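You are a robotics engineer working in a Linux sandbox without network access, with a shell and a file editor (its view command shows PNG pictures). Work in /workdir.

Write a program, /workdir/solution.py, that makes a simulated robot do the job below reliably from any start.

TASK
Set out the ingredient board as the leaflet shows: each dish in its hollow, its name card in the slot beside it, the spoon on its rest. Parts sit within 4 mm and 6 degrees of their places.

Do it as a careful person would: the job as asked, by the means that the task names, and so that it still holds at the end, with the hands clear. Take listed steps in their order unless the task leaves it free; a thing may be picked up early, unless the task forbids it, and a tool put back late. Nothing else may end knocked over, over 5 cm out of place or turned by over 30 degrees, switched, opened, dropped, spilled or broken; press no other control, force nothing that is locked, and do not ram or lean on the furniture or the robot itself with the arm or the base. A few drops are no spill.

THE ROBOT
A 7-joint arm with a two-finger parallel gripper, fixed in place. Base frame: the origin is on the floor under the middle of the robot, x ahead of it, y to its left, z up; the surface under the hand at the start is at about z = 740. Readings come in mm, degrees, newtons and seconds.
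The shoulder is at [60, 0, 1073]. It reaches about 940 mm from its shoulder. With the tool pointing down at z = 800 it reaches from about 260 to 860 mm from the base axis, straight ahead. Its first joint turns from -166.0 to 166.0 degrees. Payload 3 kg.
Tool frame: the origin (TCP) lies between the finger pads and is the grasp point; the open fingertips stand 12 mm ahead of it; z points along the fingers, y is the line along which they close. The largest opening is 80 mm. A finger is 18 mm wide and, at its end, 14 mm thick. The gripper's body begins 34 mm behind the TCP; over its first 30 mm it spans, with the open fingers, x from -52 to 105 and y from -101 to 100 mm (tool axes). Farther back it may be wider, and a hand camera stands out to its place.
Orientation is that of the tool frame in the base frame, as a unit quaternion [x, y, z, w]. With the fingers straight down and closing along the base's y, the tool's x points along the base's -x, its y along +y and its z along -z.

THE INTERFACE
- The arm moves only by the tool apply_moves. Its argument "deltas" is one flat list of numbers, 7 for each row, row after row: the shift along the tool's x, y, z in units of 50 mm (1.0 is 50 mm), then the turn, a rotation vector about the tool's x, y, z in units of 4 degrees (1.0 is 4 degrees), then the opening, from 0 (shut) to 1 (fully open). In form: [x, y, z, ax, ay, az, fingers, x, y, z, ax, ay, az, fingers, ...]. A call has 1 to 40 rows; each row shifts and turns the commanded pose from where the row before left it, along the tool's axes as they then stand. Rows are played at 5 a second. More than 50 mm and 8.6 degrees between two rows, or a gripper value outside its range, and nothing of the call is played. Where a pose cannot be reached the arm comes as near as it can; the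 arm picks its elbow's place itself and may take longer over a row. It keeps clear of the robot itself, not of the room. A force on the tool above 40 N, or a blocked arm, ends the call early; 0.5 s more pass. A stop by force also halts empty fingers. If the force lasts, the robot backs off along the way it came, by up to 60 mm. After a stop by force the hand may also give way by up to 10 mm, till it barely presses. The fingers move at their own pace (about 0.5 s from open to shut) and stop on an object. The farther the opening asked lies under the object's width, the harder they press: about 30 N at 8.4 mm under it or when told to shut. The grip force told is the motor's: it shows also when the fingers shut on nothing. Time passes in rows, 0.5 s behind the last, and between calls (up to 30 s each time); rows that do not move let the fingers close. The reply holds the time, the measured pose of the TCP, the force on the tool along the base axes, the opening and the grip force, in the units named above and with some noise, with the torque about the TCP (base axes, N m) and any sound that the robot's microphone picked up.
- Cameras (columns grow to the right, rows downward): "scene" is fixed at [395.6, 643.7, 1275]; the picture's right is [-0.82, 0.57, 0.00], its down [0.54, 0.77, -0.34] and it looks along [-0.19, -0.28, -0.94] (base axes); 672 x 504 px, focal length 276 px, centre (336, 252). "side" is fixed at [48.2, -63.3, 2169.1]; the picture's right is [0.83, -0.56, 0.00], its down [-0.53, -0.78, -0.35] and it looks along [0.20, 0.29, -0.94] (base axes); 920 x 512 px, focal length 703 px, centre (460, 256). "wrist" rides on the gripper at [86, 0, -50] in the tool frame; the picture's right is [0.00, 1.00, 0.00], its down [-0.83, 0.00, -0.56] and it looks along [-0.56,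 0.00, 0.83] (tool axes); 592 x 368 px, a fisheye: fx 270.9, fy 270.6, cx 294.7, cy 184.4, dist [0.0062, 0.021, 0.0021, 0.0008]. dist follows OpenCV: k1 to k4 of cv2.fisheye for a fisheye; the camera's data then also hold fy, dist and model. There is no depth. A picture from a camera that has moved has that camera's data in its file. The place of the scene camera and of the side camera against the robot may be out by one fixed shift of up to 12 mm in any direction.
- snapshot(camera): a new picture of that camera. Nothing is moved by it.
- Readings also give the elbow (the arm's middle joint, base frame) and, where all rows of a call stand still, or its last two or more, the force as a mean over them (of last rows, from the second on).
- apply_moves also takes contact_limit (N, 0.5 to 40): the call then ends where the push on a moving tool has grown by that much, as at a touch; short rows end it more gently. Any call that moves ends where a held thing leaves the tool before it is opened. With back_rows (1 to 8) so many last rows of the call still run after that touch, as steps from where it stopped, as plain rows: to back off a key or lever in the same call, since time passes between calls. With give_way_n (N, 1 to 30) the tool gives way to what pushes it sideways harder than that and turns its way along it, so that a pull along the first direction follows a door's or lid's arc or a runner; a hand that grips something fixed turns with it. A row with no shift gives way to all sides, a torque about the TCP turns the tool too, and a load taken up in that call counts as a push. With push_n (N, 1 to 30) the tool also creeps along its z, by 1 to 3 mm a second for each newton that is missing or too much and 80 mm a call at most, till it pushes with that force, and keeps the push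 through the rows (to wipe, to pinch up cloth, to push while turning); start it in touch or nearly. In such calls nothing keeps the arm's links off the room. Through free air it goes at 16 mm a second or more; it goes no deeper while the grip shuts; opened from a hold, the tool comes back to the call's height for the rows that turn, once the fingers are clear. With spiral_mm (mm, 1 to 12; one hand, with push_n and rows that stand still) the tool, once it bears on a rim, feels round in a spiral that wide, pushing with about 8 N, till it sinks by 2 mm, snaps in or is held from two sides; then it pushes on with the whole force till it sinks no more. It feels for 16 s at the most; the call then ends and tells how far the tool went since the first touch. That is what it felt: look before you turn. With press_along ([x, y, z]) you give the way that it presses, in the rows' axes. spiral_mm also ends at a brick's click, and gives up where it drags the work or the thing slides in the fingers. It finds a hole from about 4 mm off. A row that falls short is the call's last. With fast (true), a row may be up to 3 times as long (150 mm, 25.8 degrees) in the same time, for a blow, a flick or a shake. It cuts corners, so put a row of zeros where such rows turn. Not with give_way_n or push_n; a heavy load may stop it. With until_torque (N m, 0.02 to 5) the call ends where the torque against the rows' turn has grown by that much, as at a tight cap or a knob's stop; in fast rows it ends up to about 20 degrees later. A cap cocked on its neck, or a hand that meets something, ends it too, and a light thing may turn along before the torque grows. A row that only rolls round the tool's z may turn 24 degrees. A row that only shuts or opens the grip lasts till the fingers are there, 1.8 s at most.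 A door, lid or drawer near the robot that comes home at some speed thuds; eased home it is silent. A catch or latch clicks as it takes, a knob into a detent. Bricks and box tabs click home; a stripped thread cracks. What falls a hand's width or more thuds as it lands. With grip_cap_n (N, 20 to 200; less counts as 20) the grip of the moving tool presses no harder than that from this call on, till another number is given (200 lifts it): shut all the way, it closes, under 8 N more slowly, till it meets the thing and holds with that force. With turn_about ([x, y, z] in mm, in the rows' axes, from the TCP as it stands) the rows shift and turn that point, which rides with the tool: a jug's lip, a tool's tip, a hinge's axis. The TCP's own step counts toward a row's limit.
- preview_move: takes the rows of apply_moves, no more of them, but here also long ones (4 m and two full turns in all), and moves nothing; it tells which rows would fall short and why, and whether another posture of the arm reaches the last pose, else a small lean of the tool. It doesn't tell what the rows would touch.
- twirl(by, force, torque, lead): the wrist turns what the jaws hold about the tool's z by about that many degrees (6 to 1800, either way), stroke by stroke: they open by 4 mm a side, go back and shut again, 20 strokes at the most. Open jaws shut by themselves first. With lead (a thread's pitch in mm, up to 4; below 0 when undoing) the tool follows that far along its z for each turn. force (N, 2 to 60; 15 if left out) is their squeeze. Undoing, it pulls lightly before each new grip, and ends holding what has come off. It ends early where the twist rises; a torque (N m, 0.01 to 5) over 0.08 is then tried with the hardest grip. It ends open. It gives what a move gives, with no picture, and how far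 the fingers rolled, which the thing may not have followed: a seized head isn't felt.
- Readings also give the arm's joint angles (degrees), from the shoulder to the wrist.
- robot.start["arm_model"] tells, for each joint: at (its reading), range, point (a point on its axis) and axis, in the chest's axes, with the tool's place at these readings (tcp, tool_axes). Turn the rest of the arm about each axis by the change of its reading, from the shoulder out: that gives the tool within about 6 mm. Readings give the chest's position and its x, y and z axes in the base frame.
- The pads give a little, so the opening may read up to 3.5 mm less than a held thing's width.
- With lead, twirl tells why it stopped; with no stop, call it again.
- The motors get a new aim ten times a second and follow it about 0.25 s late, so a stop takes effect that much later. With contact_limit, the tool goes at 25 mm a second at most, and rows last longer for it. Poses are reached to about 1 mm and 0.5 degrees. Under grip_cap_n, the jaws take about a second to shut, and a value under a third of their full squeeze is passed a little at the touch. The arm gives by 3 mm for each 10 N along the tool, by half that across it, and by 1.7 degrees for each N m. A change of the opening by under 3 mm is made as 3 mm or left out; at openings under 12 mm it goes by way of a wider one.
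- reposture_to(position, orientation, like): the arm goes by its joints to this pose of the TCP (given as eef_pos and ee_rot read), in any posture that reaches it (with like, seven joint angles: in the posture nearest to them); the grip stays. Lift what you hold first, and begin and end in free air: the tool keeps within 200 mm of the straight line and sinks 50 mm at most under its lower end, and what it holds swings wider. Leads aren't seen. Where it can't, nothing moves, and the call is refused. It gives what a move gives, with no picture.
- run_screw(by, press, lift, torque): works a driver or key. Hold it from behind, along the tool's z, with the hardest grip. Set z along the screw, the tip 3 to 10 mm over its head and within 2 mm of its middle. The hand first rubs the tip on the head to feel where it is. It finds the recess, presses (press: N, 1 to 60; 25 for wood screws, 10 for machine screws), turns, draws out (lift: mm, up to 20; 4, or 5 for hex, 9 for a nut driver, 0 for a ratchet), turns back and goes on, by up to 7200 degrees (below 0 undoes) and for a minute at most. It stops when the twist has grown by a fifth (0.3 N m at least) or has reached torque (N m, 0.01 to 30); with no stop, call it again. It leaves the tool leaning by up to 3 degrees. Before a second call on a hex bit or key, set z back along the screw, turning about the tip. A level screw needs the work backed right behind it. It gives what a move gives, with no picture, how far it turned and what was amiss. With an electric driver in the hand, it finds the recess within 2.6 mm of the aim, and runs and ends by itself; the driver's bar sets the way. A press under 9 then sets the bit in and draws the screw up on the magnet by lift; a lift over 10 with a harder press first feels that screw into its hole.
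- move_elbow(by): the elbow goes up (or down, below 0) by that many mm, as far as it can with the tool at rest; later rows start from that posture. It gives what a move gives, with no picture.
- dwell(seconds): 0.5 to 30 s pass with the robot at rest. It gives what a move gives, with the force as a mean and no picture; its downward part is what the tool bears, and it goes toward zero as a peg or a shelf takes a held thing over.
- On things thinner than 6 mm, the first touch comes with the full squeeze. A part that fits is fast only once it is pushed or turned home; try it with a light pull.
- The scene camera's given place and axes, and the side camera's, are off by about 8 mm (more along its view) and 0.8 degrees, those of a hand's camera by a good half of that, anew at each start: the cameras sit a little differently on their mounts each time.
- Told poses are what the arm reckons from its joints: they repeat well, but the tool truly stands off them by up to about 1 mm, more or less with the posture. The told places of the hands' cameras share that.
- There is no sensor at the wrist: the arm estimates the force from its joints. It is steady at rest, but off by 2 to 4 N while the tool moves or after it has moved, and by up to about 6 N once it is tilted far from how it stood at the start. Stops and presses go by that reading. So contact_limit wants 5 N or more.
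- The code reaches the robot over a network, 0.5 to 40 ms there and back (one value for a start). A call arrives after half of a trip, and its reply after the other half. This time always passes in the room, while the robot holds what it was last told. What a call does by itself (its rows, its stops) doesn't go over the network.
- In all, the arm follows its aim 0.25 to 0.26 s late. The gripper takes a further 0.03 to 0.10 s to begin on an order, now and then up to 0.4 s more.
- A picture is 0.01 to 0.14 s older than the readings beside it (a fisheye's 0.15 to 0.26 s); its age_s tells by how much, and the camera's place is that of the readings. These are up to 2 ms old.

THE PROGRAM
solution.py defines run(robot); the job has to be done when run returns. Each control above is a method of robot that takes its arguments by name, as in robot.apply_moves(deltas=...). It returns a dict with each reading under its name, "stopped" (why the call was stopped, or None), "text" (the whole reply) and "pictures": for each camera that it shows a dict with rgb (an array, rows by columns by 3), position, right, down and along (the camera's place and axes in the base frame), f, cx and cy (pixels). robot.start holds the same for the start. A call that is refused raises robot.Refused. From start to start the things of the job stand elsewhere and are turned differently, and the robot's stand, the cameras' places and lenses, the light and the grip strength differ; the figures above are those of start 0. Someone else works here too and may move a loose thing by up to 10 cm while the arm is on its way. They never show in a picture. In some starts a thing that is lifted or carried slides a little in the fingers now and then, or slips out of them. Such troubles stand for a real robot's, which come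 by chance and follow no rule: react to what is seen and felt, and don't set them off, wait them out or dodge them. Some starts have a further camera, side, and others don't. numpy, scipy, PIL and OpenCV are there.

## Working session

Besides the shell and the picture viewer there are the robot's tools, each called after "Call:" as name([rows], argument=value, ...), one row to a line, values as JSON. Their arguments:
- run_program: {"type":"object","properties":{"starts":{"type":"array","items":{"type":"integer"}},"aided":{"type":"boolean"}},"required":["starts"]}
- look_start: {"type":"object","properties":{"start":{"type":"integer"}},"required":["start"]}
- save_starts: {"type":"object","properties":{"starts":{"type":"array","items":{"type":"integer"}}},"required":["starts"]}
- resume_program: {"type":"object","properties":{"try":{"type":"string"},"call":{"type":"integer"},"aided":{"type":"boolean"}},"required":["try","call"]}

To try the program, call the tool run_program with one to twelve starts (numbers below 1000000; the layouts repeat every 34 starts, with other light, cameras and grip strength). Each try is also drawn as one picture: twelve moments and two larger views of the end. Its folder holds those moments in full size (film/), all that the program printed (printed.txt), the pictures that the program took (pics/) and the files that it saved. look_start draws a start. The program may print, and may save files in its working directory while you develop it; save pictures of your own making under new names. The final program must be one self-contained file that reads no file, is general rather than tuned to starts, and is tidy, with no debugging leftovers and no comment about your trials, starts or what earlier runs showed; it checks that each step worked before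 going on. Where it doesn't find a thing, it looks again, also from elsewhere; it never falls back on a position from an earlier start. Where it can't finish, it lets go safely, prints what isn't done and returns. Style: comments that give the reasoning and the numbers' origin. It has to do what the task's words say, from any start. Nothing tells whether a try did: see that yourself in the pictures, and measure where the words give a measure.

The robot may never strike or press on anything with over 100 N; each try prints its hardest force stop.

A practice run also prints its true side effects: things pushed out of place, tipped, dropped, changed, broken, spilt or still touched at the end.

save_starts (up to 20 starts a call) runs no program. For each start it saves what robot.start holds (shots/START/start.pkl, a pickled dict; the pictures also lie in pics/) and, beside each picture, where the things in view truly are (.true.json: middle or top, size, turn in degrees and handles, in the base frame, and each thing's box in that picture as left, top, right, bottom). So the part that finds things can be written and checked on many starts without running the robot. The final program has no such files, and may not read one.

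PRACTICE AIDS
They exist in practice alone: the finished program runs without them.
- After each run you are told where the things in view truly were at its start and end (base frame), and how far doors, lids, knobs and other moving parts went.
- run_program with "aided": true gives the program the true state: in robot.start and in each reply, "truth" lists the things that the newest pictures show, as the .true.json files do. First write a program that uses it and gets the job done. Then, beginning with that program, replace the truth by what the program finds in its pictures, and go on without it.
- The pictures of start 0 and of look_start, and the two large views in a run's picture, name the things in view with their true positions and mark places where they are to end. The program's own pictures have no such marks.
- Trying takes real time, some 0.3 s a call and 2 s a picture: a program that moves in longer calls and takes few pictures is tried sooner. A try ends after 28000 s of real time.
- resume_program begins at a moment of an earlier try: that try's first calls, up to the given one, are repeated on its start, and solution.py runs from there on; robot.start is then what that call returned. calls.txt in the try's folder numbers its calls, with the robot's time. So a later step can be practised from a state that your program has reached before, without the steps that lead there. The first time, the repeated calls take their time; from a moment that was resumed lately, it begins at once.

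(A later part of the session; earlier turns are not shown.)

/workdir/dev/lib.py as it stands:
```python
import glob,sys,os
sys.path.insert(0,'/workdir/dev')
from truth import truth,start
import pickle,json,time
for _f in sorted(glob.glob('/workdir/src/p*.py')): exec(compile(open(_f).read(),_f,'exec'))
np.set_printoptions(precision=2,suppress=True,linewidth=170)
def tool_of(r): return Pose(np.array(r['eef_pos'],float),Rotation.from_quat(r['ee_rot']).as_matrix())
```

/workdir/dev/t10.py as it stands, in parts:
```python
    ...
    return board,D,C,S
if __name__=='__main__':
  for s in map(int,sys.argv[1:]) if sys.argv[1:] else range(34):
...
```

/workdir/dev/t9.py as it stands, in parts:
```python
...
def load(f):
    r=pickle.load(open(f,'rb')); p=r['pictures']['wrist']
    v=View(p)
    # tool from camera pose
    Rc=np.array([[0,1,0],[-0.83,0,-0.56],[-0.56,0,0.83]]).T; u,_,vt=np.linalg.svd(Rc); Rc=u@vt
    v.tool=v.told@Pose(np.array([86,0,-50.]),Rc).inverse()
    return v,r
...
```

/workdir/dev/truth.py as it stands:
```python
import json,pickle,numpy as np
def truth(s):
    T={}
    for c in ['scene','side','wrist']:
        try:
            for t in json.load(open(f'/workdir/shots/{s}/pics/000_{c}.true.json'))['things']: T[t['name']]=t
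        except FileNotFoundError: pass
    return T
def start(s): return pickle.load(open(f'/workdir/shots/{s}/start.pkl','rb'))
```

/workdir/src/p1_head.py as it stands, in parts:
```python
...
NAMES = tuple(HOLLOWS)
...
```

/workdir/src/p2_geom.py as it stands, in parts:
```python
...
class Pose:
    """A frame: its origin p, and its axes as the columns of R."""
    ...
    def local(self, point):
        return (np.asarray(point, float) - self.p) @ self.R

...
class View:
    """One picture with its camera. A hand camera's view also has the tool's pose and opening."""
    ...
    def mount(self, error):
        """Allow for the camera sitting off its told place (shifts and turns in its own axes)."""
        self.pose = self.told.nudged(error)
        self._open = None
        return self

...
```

Call:
run_program(starts=[11,4,29,28], aided=true)

```text
start 11: the program ran to its end; ended at 510 s after 407 calls; force stops 0; side effects: none; picture: runs/013_start11/film.png
truly, at the start (base frame, mm): ingredient board middle [576.0, 392.0, 756.0], turned -42.0 degrees; pointing spoon middle [270.0, 523.0, 754.0], turned 43.0 degrees; potato portion dish middle [270.0, 729.0, 771.0], turned 54.0 degrees; potato name card middle [711.0, 107.0, 765.0], turned -45.0 degrees; tomato portion dish middle [852.0, 67.0, 765.0], turned -45.0 degrees; tomato name card middle [841.0, 237.0, 765.0], turned -45.0 degrees; chilli portion dish middle [466.0, 685.0, 765.0], turned 131.0 degrees; chilli name card middle [776.0, 172.0, 765.0], turned -45.0 degrees; ginger portion dish middle [757.0, 13.0, 765.0], turned 116.0 degrees; ginger name card middle [678.0, 74.0, 765.0], turned -45.0 degrees; onion portion dish middle [353.0, 608.0, 765.0], turned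 -47.0 degrees; onion name card middle [873.0, 269.0, 765.0], turned -45.0 degrees; fenugreek portion dish middle [943.0, 158.0, 771.0], turned -45.0 degrees; fenugreek name card middle [808.0, 204.0, 765.0], turned -45.0 degrees; carrot portion dish middle [160.0, 590.0, 771.0], turned 115.0 degrees; carrot name card middle [743.0, 139.0, 765.0], turned -45.0 degrees
truly, at the end (base frame, mm): ingredient board middle [576.0, 392.0, 756.0], turned -42.0 degrees; pointing spoon middle [589.0, 180.0, 768.0], turned -42.0 degrees; potato portion dish middle [618.0, 437.0, 775.0], turned 50.0 degrees; potato name card middle [674.0, 499.0, 769.0], turned -42.0 degrees; tomato portion dish middle [542.0, 541.0, 769.0], turned -50.0 degrees; tomato name card middle [581.0, 583.0, 769.0], turned -42.0 degrees; chilli portion dish middle [728.0, 371.0, 769.0], turned 130.0 degrees; chilli name card middle [765.0, 416.0, 774.0], turned -42.0 degrees; ginger portion dish middle [453.0, 499.0, 769.0], turned 113.0 degrees; ginger name card middle [402.0, 461.0, 769.0], turned -42.0 degrees; onion portion dish middle [696.0, 279.0, 769.0], turned -51.0 degrees; onion name card middle [833.0, 227.0, 757.0], turned -45.0 degrees; fenugreek portion dish middle [482.0, 389.0, 775.0], turned -49.0 degrees; fenugreek name card middle [437.0, 321.0, 769.0], turned -42.0 degrees; carrot portion dish middle [581.0, 295.0, 775.0], turned 113.0 degrees; carrot name card middle [515.0, 250.0, 769.0], turned -42.0 degrees
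board [575.7 391.3 757.6] -42.3 [576.0, 392.0, 756.0] -42.0 [ 2.61  2.4   6.96 -0.07 -0.25  0.36] 27
leaflet [-177.  210.  -14.]
chilli dish w 4.2 touch True 2.8 err [ 1.3 -0.5  0.4] tilt 0 t 74.9 (([0.0, 31.0, 23.0], 1), ([0.0, 30.0, 24.0], 3), ([1.0, 31.0, 23.0], 3), ([0.0, 31.0, 24.0], 3), ([-0.0, 31.0, 23.0], 2))
tomato dish w 4.4 touch True 0.4 err [0.1 0.7 0.4] tilt 0 t 107.3 
onion dish w 4.4 touch False 0.8 err [0.1 0.9 0.4] tilt 0 t 138.8 
ginger dish w 3.7 touch True 3.2 err [1.3 0.  0.4] tilt 0 t 171.2 (([-0.0, 31.0, 23.0], 2), ([-0.0, 30.0, 24.0], 4), ([-0.0, 30.0, 24.0], 4), ([-0.0, 31.0, 24.0], 4), ([0.0, 30.0, 24.0], 3))
potato dish w 2.6 touch True 0.5 err [0.5 2.2 0.4] tilt 0 t 202.6 
carrot dish w 3.3 touch True 2.1 err [ 0.  -2.1  0.4] tilt 0 t 235.0 
fenugreek dish w 4.2 touch True 0.3 err [1.  0.8 0.4] tilt 0 t 267.7 
  slot off [ 2.28  0.43 -5.24]
chilli card w 2.4 touch True 5.2 err [-1.6  0.1  0.4] tilt 13 t 297.7 
  slot off [ 0.17 -0.04 -0.22]
potato card w 2.2 touch False 0.4 err [0.2 0.3 0.4] tilt 0 t 328.1 
  no slot
  !! call 280 set tomato card tomato name card moved [582.0, 584.0, 769.0] -42.0 -> [581.0, 583.0, 769.0] -42.0 0 eef [581.3, 582.9, 884.8]
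tomato card w 2.2 touch False 0.4 err [-0.1 -0.2  0.4] tilt 0 t 358.8 
TROUBLE onion card carry onion card 297 the arm could not reach a pose [850.0, 259.0, 861.0] 5 [842.5 270.3 884.8] 2.2
  !! call 298 carry onion card onion name card moved [850.0, 259.0, 861.0] -62.0 -> [833.0, 228.0, 757.0] -45.0 90 eef [842.8, 270.5, 885.1]
  slot off [-0.02  0.14  0.01]
ginger card w 2.2 touch False -0.6 err [-0.4  0.1  0.4] tilt 0 t 409.6 
  no slot
carrot card w 2.0 touch False 0.0 err [0.2 0.1 0.4] tilt 0 t 439.9 
  slot off [-0.47 -0.03  0.35]
fenugreek card w 2.2 touch False 0.5 err [-0.5  0.1  0.4] tilt 0 t 470.0 
spoon w 6.2 touch True 0.2 err [ 0.1 -1.6  0.1] tilt 0 t 502.7

start 4: the program ran to its end; ended at 521 s after 414 calls; force stops 0; side effects: none; picture: runs/013_start4/film.png
truly, at the start (base frame, mm): ingredient board middle [421.0, -386.0, 756.0], turned 46.0 degrees; pointing spoon middle [599.0, -134.0, 754.0], turned -44.0 degrees; potato portion dish middle [822.0, -167.0, 771.0], turned -134.0 degrees; potato name card middle [177.0, -569.0, 765.0], turned -135.0 degrees; tomato portion dish middle [138.0, -711.0, 765.0], turned -135.0 degrees; tomato name card middle [308.0, -699.0, 765.0], turned -135.0 degrees; chilli portion dish middle [764.0, -287.0, 765.0], turned -134.0 degrees; chilli name card middle [243.0, -634.0, 765.0], turned -135.0 degrees; ginger portion dish middle [21.0, -648.0, 765.0], turned -103.0 degrees; ginger name card middle [145.0, -537.0, 765.0], turned -135.0 degrees; onion portion dish middle [688.0, -212.0, 765.0], turned -134.0 degrees; onion name card middle [340.0, -732.0, 765.0], turned -135.0 degrees; fenugreek portion dish middle [228.0, -801.0, 771.0], turned -135.0 degrees; fenugreek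 name card middle [275.0, -667.0, 765.0], turned -135.0 degrees; carrot portion dish middle [670.0, -17.0, 771.0], turned -45.0 degrees; carrot name card middle [210.0, -602.0, 765.0], turned -135.0 degrees
truly, at the end (base frame, mm): ingredient board middle [421.0, -386.0, 756.0], turned 46.0 degrees; pointing spoon middle [632.0, -381.0, 768.0], turned 45.0 degrees; potato portion dish middle [378.0, -344.0, 775.0], turned -135.0 degrees; potato name card middle [317.0, -285.0, 769.0], turned -134.0 degrees; tomato portion dish middle [269.0, -414.0, 769.0], turned -140.0 degrees; tomato name card middle [229.0, -374.0, 769.0], turned -134.0 degrees; chilli portion dish middle [445.0, -237.0, 769.0], turned -137.0 degrees; chilli name card middle [405.0, -195.0, 769.0], turned -135.0 degrees; ginger portion dish middle [307.0, -508.0, 769.0], turned -106.0 degrees; ginger name card middle [345.0, -556.0, 769.0], turned -134.0 degrees; onion portion dish middle [538.0, -271.0, 769.0], turned -137.0 degrees; onion name card middle [590.0, -308.0, 769.0], turned -134.0 degrees; fenugreek portion dish middle [274.0, -735.0, 779.0], turned -167.0 degrees; fenugreek name card middle [485.0, -528.0, 769.0], turned -134.0 degrees; carrot portion dish middle [517.0, -385.0, 775.0], turned -51.0 degrees; carrot name card middle [560.0, -452.0, 769.0], turned -134.0 degrees
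rd moved [308.0, -699.0, 765.0] -135.0 -> [311.0, -697.0, 765.0] -135.0 3 eef [338.0, -637.4, 885.0]
  !! call 154 carry fenugreek dish fenugreek name card moved [275.0, -667.0, 765.0] -135.0 -> [275.0, -665.0, 765.0] -135.0 6 eef [338.0, -637.4, 885.0]
  stop call 154 carry fenugreek dish stopped in row 6: the held thing left the tool; the commanded pose is now the measured one
TROUBLE fenugreek dish carry fenugreek dish 154 a move was stopped: stopped in row 6: the held thing left the tool; the commanded pose is now the measured one [268.0, -744.0, 789.0] 38 [ 338.  -637.4  885. ] 0.0
carrot dish w 3.7 touch True 1.6 err [-0.2 -2.2  0.8] tilt 0 t 230.9 
potato dish w 3.7 touch True 7.9 err [0.5 0.1 0.8] tilt 0 t 261.8 (([-1.0, 52.0, 31.0], 0), ([-1.0, 52.0, 31.0], 1), ([-2.0, 52.0, 39.0], 2), ([-1.0, 51.0, 40.0], 2), ([-2.0, 52.0, 39.0], 1))
  slot off [-0.27 -0.11 -0.34]
  !! call 230 set fenugreek card fenugreek name card moved [486.0, -529.0, 769.0] -134.0 -> [485.0, -528.0, 769.0] -134.0 0 eef [495.4, -518.3, 884.9]
fenugreek card w 2.4 touch False -0.2 err [-1.2  0.4  0.8] tilt 0 t 292.5 
  slot off [-0.1  0.1 -0.1]
carrot card w 2.4 touch False -0.6 err [0.7 0.1 0.8] tilt 0 t 322.8 
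  slot off [-0.06  0.07  0.09]
ginger card w 2.4 touch False -0.5 err [1.  0.8 0.8] tilt 0 t 352.8 
  slot off [0.04 0.1  0.02]
  !! call 305 set onion card onion name card moved [590.0, -308.0, 769.0] -134.0 -> [590.0, -308.0, 769.0] -134.0 0 eef [598.1, -297.8, 884.2]
onion card w 2.4 touch False -0.3 err [-0.4 -0.6  0.8] tilt 0 t 383.4 
  !! call 319 grip tomato card fenugreek portion dish moved [268.0, -744.0, 789.0] -173.0 -> [277.0, -732.0, 779.0] -168.0 14 eef [319.7, -686.6, 885.3]
  slot off [-0.12 -0.24  0.07]
tomato card w 2.7 touch False -0.3 err [-0.2  0.1  0.8] tilt 0 t 414.1 
  !! call 340 take chilli card fenugreek portion dish moved [277.0, -732.0, 779.0] -168.0 -> [276.0, -734.0, 780.0] -167.0 11 eef [252.5, -624.4, 782.5]
  !! call 344 grip chilli card fenugreek portion dish moved [275.0, -735.0, 779.0] -167.0 -> [274.0, -735.0, 779.0] -167.0 13 eef [252.1, -624.0, 884.2]
  slot off [-0.36 -0.03 -0.62]
chilli card w 2.4 touch False -0.4 err [ 0.8 -0.4  0.8] tilt 0 t 444.9 
  slot off [-0.24 -0.25 -0.27]
potato card w 2.4 touch False 2.0 err [-0.  -0.5  0.8] tilt 0 t 476.0 (([0.0, -0.0, 22.0], 0), ([1.0, 0.0, 22.0], 0), ([0.0, 0.0, 29.0], 0), ([1.0, 0.0, 28.0], 0), ([1.0, -0.0, 28.0], 1))
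spoon w 6.5 touch True 0.3 err [-0.2 -1.4  0.5] tilt 0 t 513.0

start 29: the program ran to its end; ended at 540 s after 421 calls; force stops 0; side effects: none; picture: runs/013_start29/film.png
truly, at the start (base frame, mm): ingredient board middle [447.0, 275.0, 756.0], turned -45.0 degrees; pointing spoon middle [177.0, 447.0, 754.0], turned 41.0 degrees; potato portion dish middle [197.0, 676.0, 771.0], turned -8.0 degrees; potato name card middle [605.0, 1.0, 765.0], turned -45.0 degrees; tomato portion dish middle [766.0, -76.0, 765.0], turned 130.0 degrees; tomato name card middle [735.0, 131.0, 765.0], turned -45.0 degrees; chilli portion dish middle [344.0, 598.0, 765.0], turned -49.0 degrees; chilli name card middle [670.0, 66.0, 765.0], turned -45.0 degrees; ginger portion dish middle [635.0, -117.0, 765.0], turned 103.0 degrees; ginger name card middle [572.0, -32.0, 765.0], turned -45.0 degrees; onion portion dish middle [262.0, 528.0, 765.0], turned -49.0 degrees; onion name card middle [767.0, 163.0, 765.0], turned -45.0 degrees; fenugreek portion dish middle [836.0, 52.0, 771.0], turned -45.0 degrees; fenugreek name card middle [702.0, 98.0, 765.0], turned -45.0 degrees; carrot portion dish middle [76.0, 518.0, 771.0], turned 0.0 degrees; carrot name card middle [637.0, 33.0, 765.0], turned -45.0 degrees
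truly, at the end (base frame, mm): ingredient board middle [447.0, 275.0, 756.0], turned -45.0 degrees; pointing spoon middle [449.0, 64.0, 768.0], turned -45.0 degrees; potato portion dish middle [489.0, 316.0, 775.0], turned -5.0 degrees; potato name card middle [550.0, 376.0, 769.0], turned -45.0 degrees; tomato portion dish middle [420.0, 424.0, 769.0], turned 135.0 degrees; tomato name card middle [461.0, 466.0, 769.0], turned -45.0 degrees; chilli portion dish middle [598.0, 247.0, 769.0], turned -41.0 degrees; chilli name card middle [637.0, 287.0, 769.0], turned -45.0 degrees; ginger portion dish middle [330.0, 389.0, 769.0], turned 110.0 degrees; ginger name card middle [276.0, 352.0, 769.0], turned -45.0 degrees; onion portion dish middle [561.0, 156.0, 769.0], turned -41.0 degrees; onion name card middle [523.0, 105.0, 769.0], turned -45.0 degrees; fenugreek portion dish middle [352.0, 278.0, 775.0], turned -38.0 degrees; fenugreek name card middle [305.0, 210.0, 769.0], turned -45.0 degrees; carrot portion dish middle [449.0, 181.0, 775.0], turned 8.0 degrees; carrot name card middle [378.0, 136.0, 769.0], turned -45.0 degrees
board [446.6 274.5 757.2] -45.1 [447.0, 275.0, 756.0] -45.0 [ 5.09 -0.51 10.77  0.24 -0.29  0.06] 27
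leaflet [-179.  182.  -13.]
  !! call 37 hover chilli dish chilli portion dish moved [344.0, 598.0, 765.0] -49.0 -> [307.0, 655.0, 765.0] -46.0 0 eef [366.5, 570.5, 812.0]
chilli dish w 4.0 touch True 3.3 err [ 1.3 -0.1  0.8] tilt 0 t 84.5 (([-1.0, 31.0, 23.0], 2), ([-0.0, 31.0, 24.0], 3), ([-0.0, 31.0, 24.0], 3), ([-0.0, 30.0, 24.0], 3), ([-0.0, 31.0, 24.0], 2))
tomato dish w 4.3 touch True 1.6 err [0.3 0.1 0.8] tilt 0 t 118.1 
onion dish w 4.0 touch True 1.1 err [0.2 0.4 0.8] tilt 0 t 149.8 
ginger dish w 4.3 touch True 3.2 err [1.1 1.3 0.8] tilt 0 t 182.5 (([0.0, 30.0, 22.0], 2), ([-0.0, 30.0, 24.0], 4), ([-0.0, 30.0, 24.0], 4), ([0.0, 30.0, 23.0], 4), ([0.0, 30.0, 23.0], 3))
potato dish w 4.0 touch True 1.3 err [ 0.5 -0.6  0.8] tilt 0 t 214.9 
carrot dish w 2.9 touch True 0.7 err [-0.8  1.3  0.8] tilt 0 t 248.1 
fenugreek dish w 2.9 touch True 2.2 err [-0.6  1.1  0.8] tilt 0 t 280.8 
  slot off [ 0.21 -0.55  0.09]
  !! call 237 set chilli card chilli name card moved [638.0, 289.0, 769.0] -45.0 -> [637.0, 287.0, 769.0] -45.0 5 eef [628.4, 297.1, 885.3]
chilli card w 2.2 touch False 0.2 err [ 0.5 -1.8  0.8] tilt 5 t 311.7 
  slot off [ 0.34 -0.53 -0.09]
potato card w 2.2 touch False 0.2 err [ 1.1 -0.6  0.8] tilt 0 t 342.4 
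  slot off [ 0.07 -0.36  0.21]
tomato card w 2.2 touch False -0.1 err [-0.5 -1.5  0.8] tilt 2 t 373.6 
  slot off [-0.17 -0.69  0.24]
  !! call 312 set onion card onion name card moved [522.0, 104.0, 769.0] -45.0 -> [522.0, 105.0, 769.0] -45.0 0 eef [523.2, 104.2, 885.0]
onion card w 2.2 touch False -0.3 err [-1.7 -0.7  0.8] tilt 0 t 404.7 
  slot off [-0.44 -0.3   0.26]
  !! call 337 set ginger card ginger name card moved [276.0, 353.0, 769.0] -45.0 -> [276.0, 352.0, 769.0] -45.0 0 eef [276.2, 352.5, 884.1]
ginger card w 2.2 touch False -0.2 err [-0.3 -0.6  0.8] tilt 0 t 436.1 
  slot off [-0.28 -0.51  0.56]
  !! call 362 set carrot card tomato name card moved [460.0, 465.0, 769.0] -45.0 -> [461.0, 466.0, 769.0] -45.0 0 eef [368.5, 146.3, 884.8]
  !! call 362 set carrot card carrot name card moved [379.0, 137.0, 769.0] -45.0 -> [378.0, 136.0, 769.0] -45.0 0 eef [368.5, 146.3, 884.8]
carrot card w 2.5 touch False 0.3 err [-0.3 -0.8  0.8] tilt 0 t 467.5 
  slot off [-0.47 -0.22 -0.18]
fenugreek card w 2.2 touch False -0.1 err [ 0.5 -0.3  0.8] tilt 0 t 499.3 
spoon w 6.5 touch True 0.1 err [-1.2 -1.1  0.5] tilt 0 t 532.6

start 28: the program ran to its end; ended at 520 s after 411 calls; force stops 0; side effects: none; picture: runs/013_start28/film.png
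truly, at the start (base frame, mm): ingredient board middle [541.0, 431.0, 756.0], turned -44.0 degrees; pointing spoon middle [246.0, 560.0, 754.0], turned 45.0 degrees; potato portion dish middle [273.0, 815.0, 771.0], turned 124.0 degrees; potato name card middle [675.0, 142.0, 765.0], turned -45.0 degrees; tomato portion dish middle [817.0, 103.0, 765.0], turned -45.0 degrees; tomato name card middle [805.0, 272.0, 765.0], turned -45.0 degrees; chilli portion dish middle [403.0, 721.0, 765.0], turned -45.0 degrees; chilli name card middle [740.0, 207.0, 765.0], turned -45.0 degrees; ginger portion dish middle [733.0, 54.0, 765.0], turned -128.0 degrees; ginger name card middle [643.0, 110.0, 765.0], turned -45.0 degrees; onion portion dish middle [326.0, 647.0, 765.0], turned -45.0 degrees; onion name card middle [838.0, 305.0, 765.0], turned -45.0 degrees; fenugreek portion dish middle [907.0, 193.0, 771.0], turned -45.0 degrees; fenugreek name card middle [773.0, 240.0, 765.0], turned -45.0 degrees; carrot portion dish middle [135.0, 618.0, 771.0], turned -107.0 degrees; carrot name card middle [708.0, 175.0, 765.0], turned -45.0 degrees
truly, at the end (base frame, mm): ingredient board middle [541.0, 431.0, 756.0], turned -44.0 degrees; pointing spoon middle [550.0, 220.0, 768.0], turned -44.0 degrees; potato portion dish middle [582.0, 473.0, 775.0], turned 122.0 degrees; potato name card middle [643.0, 536.0, 769.0], turned -44.0 degrees; tomato portion dish middle [511.0, 580.0, 769.0], turned -46.0 degrees; tomato name card middle [806.0, 272.0, 765.0], turned -45.0 degrees; chilli portion dish middle [692.0, 406.0, 769.0], turned -49.0 degrees; chilli name card middle [731.0, 447.0, 769.0], turned -44.0 degrees; ginger portion dish middle [421.0, 542.0,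 769.0], turned -134.0 degrees; ginger name card middle [369.0, 504.0, 769.0], turned 136.0 degrees; onion portion dish middle [658.0, 314.0, 769.0], turned -49.0 degrees; onion name card middle [621.0, 263.0, 769.0], turned 136.0 degrees; fenugreek portion dish middle [446.0, 430.0, 775.0], turned -49.0 degrees; fenugreek name card middle [398.0, 363.0, 769.0], turned -44.0 degrees; carrot portion dish middle [545.0, 336.0, 775.0], turned -112.0 degrees; carrot name card middle [476.0, 291.0, 769.0], turned -44.0 degrees
.7 430.4 756.9] -43.93 [541.0, 431.0, 756.0] -44.0 [ 9.21 -0.02 -8.44  0.29  0.08  0.28] 27
leaflet [-263.  296.  -13.]
chilli dish w 4.3 touch True 3.3 err [1.  0.8 1.1] tilt 0 t 76.4 (([-1.0, 31.0, 23.0], 1), ([-1.0, 31.0, 24.0], 3), ([-1.0, 30.0, 23.0], 3), ([-0.0, 30.0, 23.0], 3), ([-1.0, 31.0, 23.0], 2))
tomato dish w 4.3 touch True 2.7 err [-0.1 -0.9  1.1] tilt 0 t 108.8 
onion dish w 4.3 touch True 1.3 err [0.8 0.5 1.1] tilt 0 t 140.7 
  !! call 112 hover ginger dish ginger portion dish moved [733.0, 54.0, 765.0] -128.0 -> [798.0, 85.0, 765.0] -128.0 0 eef [755.4, 27.4, 811.8]
ginger dish w 4.0 touch True 5.1 err [0.9 0.3 1.1] tilt 0 t 180.2 (([-0.0, 30.0, 23.0], 2), ([-0.0, 30.0, 25.0], 4), ([0.0, 30.0, 25.0], 4), ([0.0, 30.0, 24.0], 4), ([0.0, 30.0, 25.0], 3))
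potato dish w 4.0 touch True 0.9 err [ 0.2 -0.7  1.1] tilt 0 t 212.1 
carrot dish w 4.0 touch True 1.4 err [-0.1  0.6  1.1] tilt 0 t 244.9 
fenugreek dish w 4.3 touch True 2.2 err [ 0.8 -0.4  1.1] tilt 0 t 277.3 
  no slot
chilli card w 2.9 touch False -0.7 err [ 0.6 -1.5  1.1] tilt 2 t 307.9 
TROUBLE tomato card to tomato card 241 the arm could not reach a pose [805.0, 272.0, 765.0] 0 [735.4 435.8 884.7] 18.0
TROUBLE tomato card to tomato card 246 the arm could not reach a pose [805.0, 272.0, 765.0] 0 [734.5 433.1 885.4] 18.0
TROUBLE tomato card to tomato card 251 the arm could not reach a pose [805.0, 272.0, 765.0] 0 [733.8 429.5 883.8] 18.0
  slot off [-0.13 -0.39  0.03]
  !! call 277 set potato card potato name card moved [642.0, 535.0, 769.0] -44.0 -> [643.0, 536.0, 769.0] -44.0 8 eef [641.3, 535.2, 884.5]
potato card w 2.2 touch False 0.3 err [0.4 1.5 1.1] tilt 8 t 352.7 (([1.0, -0.0, 22.0], 1), ([1.0, -0.0, 22.0], 0), ([1.0, -0.0, 26.0], 0), ([-0.0, -0.0, 26.0], 0), ([1.0, -0.0, 26.0], 0))
  slot off [0.36 0.03 0.71]
onion card w 2.9 touch False 0.4 err [-0.3 -0.1  1.1] tilt 0 t 385.4 (([7.0, 0.0, 19.0], 5), ([7.0, 0.0, 19.0], 5), ([7.0, 0.0, 20.0], 0), ([7.0, -0.0, 19.0], 0), ([8.0, 0.0, 20.0], 0))
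  slot off [-0.03 -0.41  0.14]
ginger card w 2.5 touch False 0.4 err [ 0.3 -0.6  1.1] tilt 0 t 417.8 
  slot off [ 0.15 -0.35  0.2 ]
carrot card w 2.2 touch False -0.1 err [0.2 0.2 1.1] tilt 0 t 448.3 
  slot off [-0.16 -0.37  0.24]
fenugreek card w 2.2 touch True 7.3 err [-1.2 -2.1  1.1] tilt 7 t 479.0 (([-13.0, 1.0, 22.0], 1), ([-13.0, -0.0, 23.0], 0), ([-11.0, 1.0, 25.0], 4), ([-12.0, 0.0, 25.0], 4), ([-11.0, -0.0, 25.0], 4))
spoon w 6.5 touch True 0.1 err [0.7 0.7 0.8] tilt 0 t 512.6
```

```bash
cd /workdir/dev; cat > logs.py <<'E'
from lib import *
def loadlog(run): return pickle.load(open(f'/workdir/runs/{run}/log.pkl','rb'))
def getview(run,e,mount=None):
    j=json.load(open(f'/workdir/runs/{run}/pics/{e["n"]:03d}_wrist.json'))
    j['rgb']=cv2.imread(f'/workdir/runs/{run}/pics/{e["n"]:03d}_wrist.png')[:,:,::-1]
    v=View(j,tool_of(e),e['gripper_width'])
    return v.mount(mount) if mount is not None else v
E
cat ../runs/013_start4/pics/003_wrist.json; echo; python - <<'E'
from logs import *
for run in ('012_start0','013_start11','013_start4','013_start29','013_start28'):
    L=loadlog(run); print(run)
    for n in NAMES:
        h=[];
        for e in L:
            t=e['T'][n+' name card']
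            if not h or h[-1][1]!=t['tilt']: h.append((e['n'],t['tilt']))
        if len(h)>1: print('  ',n,h)
L=loadlog('013_start4')
for e in L[140:156]:
    t=e['T']['fenugreek portion dish']; print(e['n'],e['k'],e['tag'],e['clock'],e['eef_pos'],e['gripper_width'],tool_of(e).local(t['centre']),t['tilt'])
print(L[153]['text'])
L=loadlog('013_start28'); print(L[240]['text']); print(L[239]['text'])
L=loadlog('013_start11'); print(L[296]['text'])
E
head -20 ../runs/013_start4/printed.txt | cut -c1-200
```

```text
{"position": [386.7, -360.8, 1088.8], "right": [0.6673, 0.7448, -0.0015], "down": [0.7447, -0.6673, 0.0049], "along": [0.0027, -0.0044, -1.0], "f": 270.9, "cx": 294.7, "cy": 184.4, "fy": 270.6, "dist": [0.0062, 0.021, 0.0021, 0.0008], "model": "fisheye", "age_s": 0.186}
012_start0
   tomato [(1, 0), (229, 3), (230, 0)]
   chilli [(1, 0), (266, 1), (279, 4), (280, 0)]
   ginger [(1, 0), (304, 5), (305, 0)]
   fenugreek [(1, 0), (354, 2), (355, 0)]
013_start11
   tomato [(1, 0), (279, 2), (280, 0)]
   potato [(1, 0), (241, 1), (244, 0)]
   chilli [(1, 0), (229, 13)]
   onion [(1, 0), (291, 6), (294, 5), (298, 90)]
   fenugreek [(1, 0), (365, 1), (368, 0)]
013_start4
   tomato [(1, 0), (154, 3), (316, 0), (322, 1), (328, 2), (329, 0)]
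   potato [(1, 0), (378, 1), (379, 0)]
   onion [(1, 0), (304, 3), (305, 0)]
   fenugreek [(1, 0), (154, 6), (216, 1), (219, 0), (229, 3), (230, 0)]
   carrot [(1, 0), (241, 1), (242, 0)]
013_start29
   tomato [(1, 0), (273, 1), (286, 2), (362, 0)]
   chilli [(1, 0), (236, 2), (237, 5)]
   ginger [(1, 0), (336, 2), (337, 0)]
   onion [(1, 0), (311, 2), (312, 0)]
   fenugreek [(1, 0), (386, 1), (387, 0)]
   carrot [(1, 0), (361, 3), (362, 0)]
013_start28
   potato [(1, 0), (263, 1), (266, 0), (276, 3), (277, 8)]
   chilli [(1, 0), (236, 2)]
   onion [(1, 0), (288, 5), (294, 0)]
   fenugreek [(1, 0), (363, 1), (366, 0), (369, 4), (376, 7)]
   carrot [(1, 0), (338, 1), (341, 0)]
141 apply_moves to fenugreek dish 181.5 [264.9, -756.7, 884.8] 24.1 [ -0.21 -37.52 121.93] 0
142 dwell hover fenugreek dish 182.5 [265.1, -756.5, 884.8] 24.1 [ -0.2  -37.57 122.05] 0
143 snapshot hover fenugreek dish 182.5 [265.1, -756.5, 884.8] 24.1 [ -0.2  -37.57 122.05] 0
144 apply_moves hover fenugreek dish 184.1 [265.4, -756.9, 824.1] 24.1 [  0.22 -47.87  62.22] 0
145 dwell near fenugreek dish 185.1 [265.4, -756.9, 824.3] 24.1 [  0.22 -47.83  62.42] 0
146 snapshot near fenugreek dish 185.1 [265.4, -756.9, 824.3] 24.1 [  0.22 -47.83  62.42] 0
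147 apply_moves take fenugreek dish 187.7 [265.2, -757.7, 793.6] 24.1 [  0.55 -52.36  32.05] 0
148 apply_moves take fenugreek dish 189.0 [265.5, -757.8, 793.8] 3.7 [  0.79 -52.38  32.38] 0
149 dwell grip fenugreek dish 190.0 [265.5, -757.7, 793.8] 3.7 [  0.73 -52.45  32.39] 0
150 snapshot grip fenugreek dish 190.0 [265.5, -757.7, 793.8] 3.7 [  0.73 -52.45  32.39] 0
151 apply_moves grip fenugreek dish 192.1 [264.7, -756.5, 885.1] 3.7 [  0.79 -52.6   32.86] 1
152 dwell lifted fenugreek dish 193.2 [264.7, -756.5, 884.9] 3.7 [  0.79 -52.64  32.66] 1
153 snapshot lifted fenugreek dish 193.2 [264.7, -756.5, 884.9] 3.7 [  0.79 -52.64  32.66] 1
154 apply_moves carry fenugreek dish 195.1 [338.0, -637.4, 885.0] 0.0 [ -18.14 -107.16  116.9 ] 38
155 apply_moves carry fenugreek dish 196.4 [337.6, -637.4, 884.9] 24.1 [ -18.44 -106.92  116.76] 38
156 apply_moves carry fenugreek dish 197.3 [337.6, -637.4, 884.9] 24.1 [ -18.44 -106.92  116.76] 38
clock: 195.1
eef_pos: [338.0, -637.4, 885.0]
ee_rot: [0.355, 0.931, -0.084, -0.029]
force: [-1.2, 0.2, 0.7]
torque: [0.03, -0.2, 0.09]
gripper_width: 0.0
gripper_force: 16.6
joint angles: [-57.2, 36.3, -8.9, 96.2, -5.9, 43.7, -18.4]
elbow: [186.0, -219.0, 1279.1]
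joints allow a turn about the tool's z of: [170.0, -210.0]
chest position: [0.2, -0.0, 1073.1]
chest axes: [[1.0, 0.0001, -0.0001], [-0.0001, 1.0, 0.0], [0.0001, 0.0, 1.0]]
stopped in row 6: the held thing left the tool; the commanded pose is now the measured one
clock: 309.8
eef_pos: [735.4, 435.8, 884.7]
ee_rot: [0.862, -0.448, 0.209, 0.113]
force: [-1.0, 2.2, 1.5]
torque: [0.18, 0.13, -0.05]
gripper_width: 18.0
gripper_force: 0.1
joint angles: [40.3, 75.3, -3.9, 26.7, -24.0, 81.3, -81.5]
elbow: [313.0, 207.0, 1074.0]
out of reach, approached as far as the arm can: row 3 (row 3: the arm is stretched; short by 4.0 mm and 4.0 degrees)
joints allow a turn about the tool's z of: [200.0, -130.0]
chest position: [-0.1, 0.1, 1073.0]
chest axes: [[1.0, 0.0, 0.0], [0.0, 1.0, 0.0], [0.0, 0.0, 1.0]]
clock: 307.9
eef_pos: [732.0, 448.5, 885.5]
ee_rot: [0.895, -0.361, 0.24, 0.1]
force: [-1.8, 1.7, 0.6]
mean force: [-1.88, 1.75, 0.66]
torque: [0.12, 0.02, -0.06]
gripper_width: 50.0
gripper_force: 0.0
joint angles: [41.3, 64.0, -3.2, 48.3, -29.6, 67.6, -84.6]
elbow: [302.8, 208.1, 1137.9]
chest position: [-0.1, 0.1, 1073.0]
chest axes: [[1.0, 0.0, 0.0], [0.0, 1.0, 0.0], [0.0, 0.0, 1.0]]
clock: 375.3
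eef_pos: [842.5, 270.3, 884.8]
ee_rot: [0.798, -0.494, 0.312, 0.146]
force: [-1.4, 2.5, 0.8]
torque: [-0.53, -0.14, -0.01]
gripper_width: 2.2
gripper_force: 40.5
joint angles: [28.3, 76.8, -3.8, 27.9, -38.0, 74.5, -78.7]
elbow: [350.0, 150.0, 1065.0]
out of reach, approached as far as the arm can: row 4 (row 4: the arm is stretched; short by 8.0 mm and 7.0 degrees)
joints allow a turn about the tool's z of: [200.0, -130.0]
chest position: [0.0, 0.0, 1073.0]
chest axes: [[1.0, 0.0, 0.0], [0.0, 1.0, 0.0], [0.0, 0.0, 1.0]]
board [ 420.6 -386.4  757.2] 45.58 [421.0, -386.0, 756.0] 46.0 [ 1.87  1.06 -7.28 -0.04  0.23 -0.12] 28
leaflet [-257.  292.  -13.]
ginger dish w 4.4 touch True 4.0 err [-1.8 -0.9  0.8] tilt 0 t 77.4 (([-0.0, 31.0, 22.0], 1), ([-1.0, 30.0, 23.0], 4), ([-1.0, 30.0, 24.0], 4), ([-1.0, 30.0, 25.0], 4), ([-1.0, 30.0, 24.0], 3))
  !! call 62 hover onion dish onion portion dish moved [688.0, -212.0, 765.0] -134.0 -> [717.0, -206.0, 765.0] -134.0 0 eef [665.2, -239.6, 811.3]
onion dish w 4.4 touch True 0.7 err [ 0.1 -0.1  0.8] tilt 0 t 114.2 
tomato dish w 4.1 touch True 1.1 err [-0.8  1.   0.8] tilt 0 t 146.3 (([1.0, 33.0, 23.0], 1), ([1.0, 32.0, 22.0], 1), ([1.0, 32.0, 22.0], 1), ([0.0, 32.0, 21.0], 1), ([1.0, 33.0, 21.0], 1))
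chilli dish w 4.4 touch True 3.6 err [-1.2  0.6  0.8] tilt 0 t 177.6 (([0.0, 30.0, 24.0], 1), ([1.0, 30.0, 24.0], 3), ([0.0, 31.0, 24.0], 3), ([0.0, 31.0, 24.0], 3), ([0.0, 31.0, 24.0], 2))
  !! call 154 carry fenugreek dish tomato name card moved [308.0, -699.0, 765.0] -135.0 -> [311.0, -697.0, 765.0] -135.0 3 eef [338.0, -637.4, 885.0]
  !! call 154 carry fenugreek dish fenugreek name card moved [275.0, -667.0, 765.0] -135.0 -> [275.0, -665.0, 765.0] -135.0 6 eef [338.0, -637.4, 885.0]
  stop call 154 carry fenugreek dish stopped in row 6: the held thing left the tool; the commanded pose is now the measured one
TROUBLE fenugreek dish carry fenugreek dish 154 a move was stopped: stopped in row 6: the held thing left the tool; the commanded pose is now the measured one [268.0, -744.0, 789.0] 38 [ 338.  -637.4 
carrot dish w 3.7 touch True 1.6 err [-0.2 -2.2  0.8] tilt 0 t 230.9 
potato dish w 3.7 touch True 7.9 err [0.5 0.1 0.8] tilt 0 t 261.8 (([-1.0, 52.0, 31.0], 0), ([-1.0, 52.0, 31.0], 1), ([-2.0, 52.0, 39.0], 2), ([-1.0, 51.0, 40.0], 2), ([-2.0, 52.0, 39.0], 1))
  slot off [-0.27 -0.11 -0.34]
  !! call 230 set fenugreek card fenugreek name card moved [486.0, -529.0, 769.0] -134.0 -> [485.0, -528.0, 769.0] -134.0 0 eef [495.4, -518.3, 884.9]
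fenugreek card w 2.4 touch False -0.2 err [-1.2  0.4  0.8] tilt 0 t 292.5 
  slot off [-0.1  0.1 -0.1]
carrot card w 2.4 touch False -0.6 err [0.7 0.1 0.8] tilt 0 t 322.8 
  slot off [-0.06  0.07  0.09]
ginger card w 2.4 touch False -0.5 err [1.  0.8 0.8] tilt 0 t 352.8 
```

```bash
cd /workdir/dev; cat > show.py <<'E'
from logs import *
def sheet(items,out,cols=3,sc=1.0):
    ims=[]
    for im,tag in items:
        im=np.ascontiguousarray(cv2.resize(np.clip(im,0,255).astype(np.uint8)[:,:,::-1],None,fx=sc,fy=sc,interpolation=cv2.INTER_CUBIC)); cv2.putText(im,tag,(4,14),0,0.45,(0,255,255),1); ims.append(im)
    h=max(i.shape[0] for i in ims); w=max(i.shape[1] for i in ims); W=np.zeros((-(-len(ims)//cols)*h,cols*w,3),np.uint8)
    for k,i in enumerate(ims): W[k//cols*h:k//cols*h+i.shape[0],k%cols*w:k%cols*w+i.shape[1]]=i
    cv2.imwrite(out,W)
if __name__=='__main__':
    import re
    items=[]
    for a in sys.argv[1:]:
        run,pat=a.split(':')
        for e in loadlog(run):
            if e['k']=='snapshot' and re.search(pat,e['tag']): items.append((getview(run,e).rgb[::-1,::-1],f"{run} {e['n']} {e['tag']}"))
    sheet(items,'/workdir/v/s.png'); print(len(items))
E
python show.py 012_start0:survey 013_start4:'trouble|near ginger dish|low ginger dish' 013_start28:'hover potato dish|lifted potato dish|placed chilli dish|hover chilli dish' 013_start11:'near onion dish'
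```

```text
Traceback (most recent call last):
  File "/workdir/dev/show.py", line 15, in <module>
    if e['k']=='snapshot' and re.search(pat,e['tag']): items.append((getview(run,e).rgb[::-1,::-1],f"{run} {e['n']} {e['tag']}"))
                                                                     ~~~~~~~^^^^^^^
  File "/workdir/dev/logs.py", line 4, in getview
    j=json.load(open(f'/workdir/runs/{run}/pics/{e["n"]:03d}_wrist.json'))
                ~~~~^^^^^^^^^^^^^^^^^^^^^^^^^^^^^^^^^^^^^^^^^^^^^^^^^^^^^
FileNotFoundError: [Errno 2] No such file or directory: '/workdir/runs/012_start0/pics/024_wrist.json'
```

View /workdir/v/s.png

```text
The path /workdir/v/s.png does not exist. Please provide a valid path.
```

```bash
cd /workdir/dev; python - <<'E'
from logs import *
L=loadlog('012_start0'); print([e['n'] for e in L if e['k']=='snapshot'][:20]); print(sorted(os.listdir('/workdir/runs/012_start0/pics'))[6:46:2])
E
head -20 ../runs/012_start0/calls.txt | tr '\n' ';'
```

```text
[3, 6, 9, 12, 15, 18, 21, 24, 27, 30, 33, 36, 39, 43, 46, 49, 52, 58, 61, 64]
['003_wrist.json', '007_wrist.json', '010_wrist.json', '014_wrist.json', '018_wrist.json', '022_wrist.json', '025_wrist.json', '029_wrist.json', '032_wrist.json', '036_wrist.json', '039_wrist.json', '043_wrist.json', '046_wrist.json', '051_wrist.json', '055_wrist.json', '059_wrist.json', '062_wrist.json', '070_wrist.json', '073_wrist.json', '077_wrist.json']
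1 2.8 s apply_moves;2 3.8 s dwell;3 3.9 s snapshot;4 6.3 s apply_moves;5 7.3 s dwell;6 7.3 s snapshot;7 9.1 s apply_moves;8 10.1 s dwell;9 10.2 s snapshot;10 13.1 s apply_moves;11 14.1 s dwell;12 14.2 s snapshot;13 18.9 s apply_moves;14 20.0 s dwell;15 20.0 s snapshot;16 23.0 s apply_moves;17 24.0 s dwell;18 24.0 s snapshot;19 27.6 s apply_moves;20 28.7 s dwell;
```

```bash
cd /workdir/dev; cat > logs.py <<'E'
from lib import *
def loadlog(run):
    L=pickle.load(open(f'/workdir/runs/{run}/log.pkl','rb'))
    files=sorted(glob.glob(f'/workdir/runs/{run}/pics/*_wrist.json'),key=lambda f:int(os.path.basename(f).split('_')[0]))[1:]
    for e,f in zip([e for e in L if e['k']=='snapshot'],files): e['file']=f
    return L
def getview(run,e,mount=None):
    j=json.load(open(e['file']))
    j['rgb']=cv2.imread(e['file'][:-4]+'png')[:,:,::-1]
    v=View(j,tool_of(e),e['gripper_width'])
    return v.mount(mount) if mount is not None else v
def mount_of(L): return [e['mount'] for e in L if 'mount' in e][-1]
def board_of(L): return Pose(*[e['board'] for e in L if 'board' in e][-1])
E
python show.py 012_start0:survey 013_start4:'trouble|near ginger dish|low ginger dish' 013_start28:'hover potato dish|lifted potato dish|placed chilli dish|hover chilli dish' 013_start11:'near onion dish'
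```

```text
12
```

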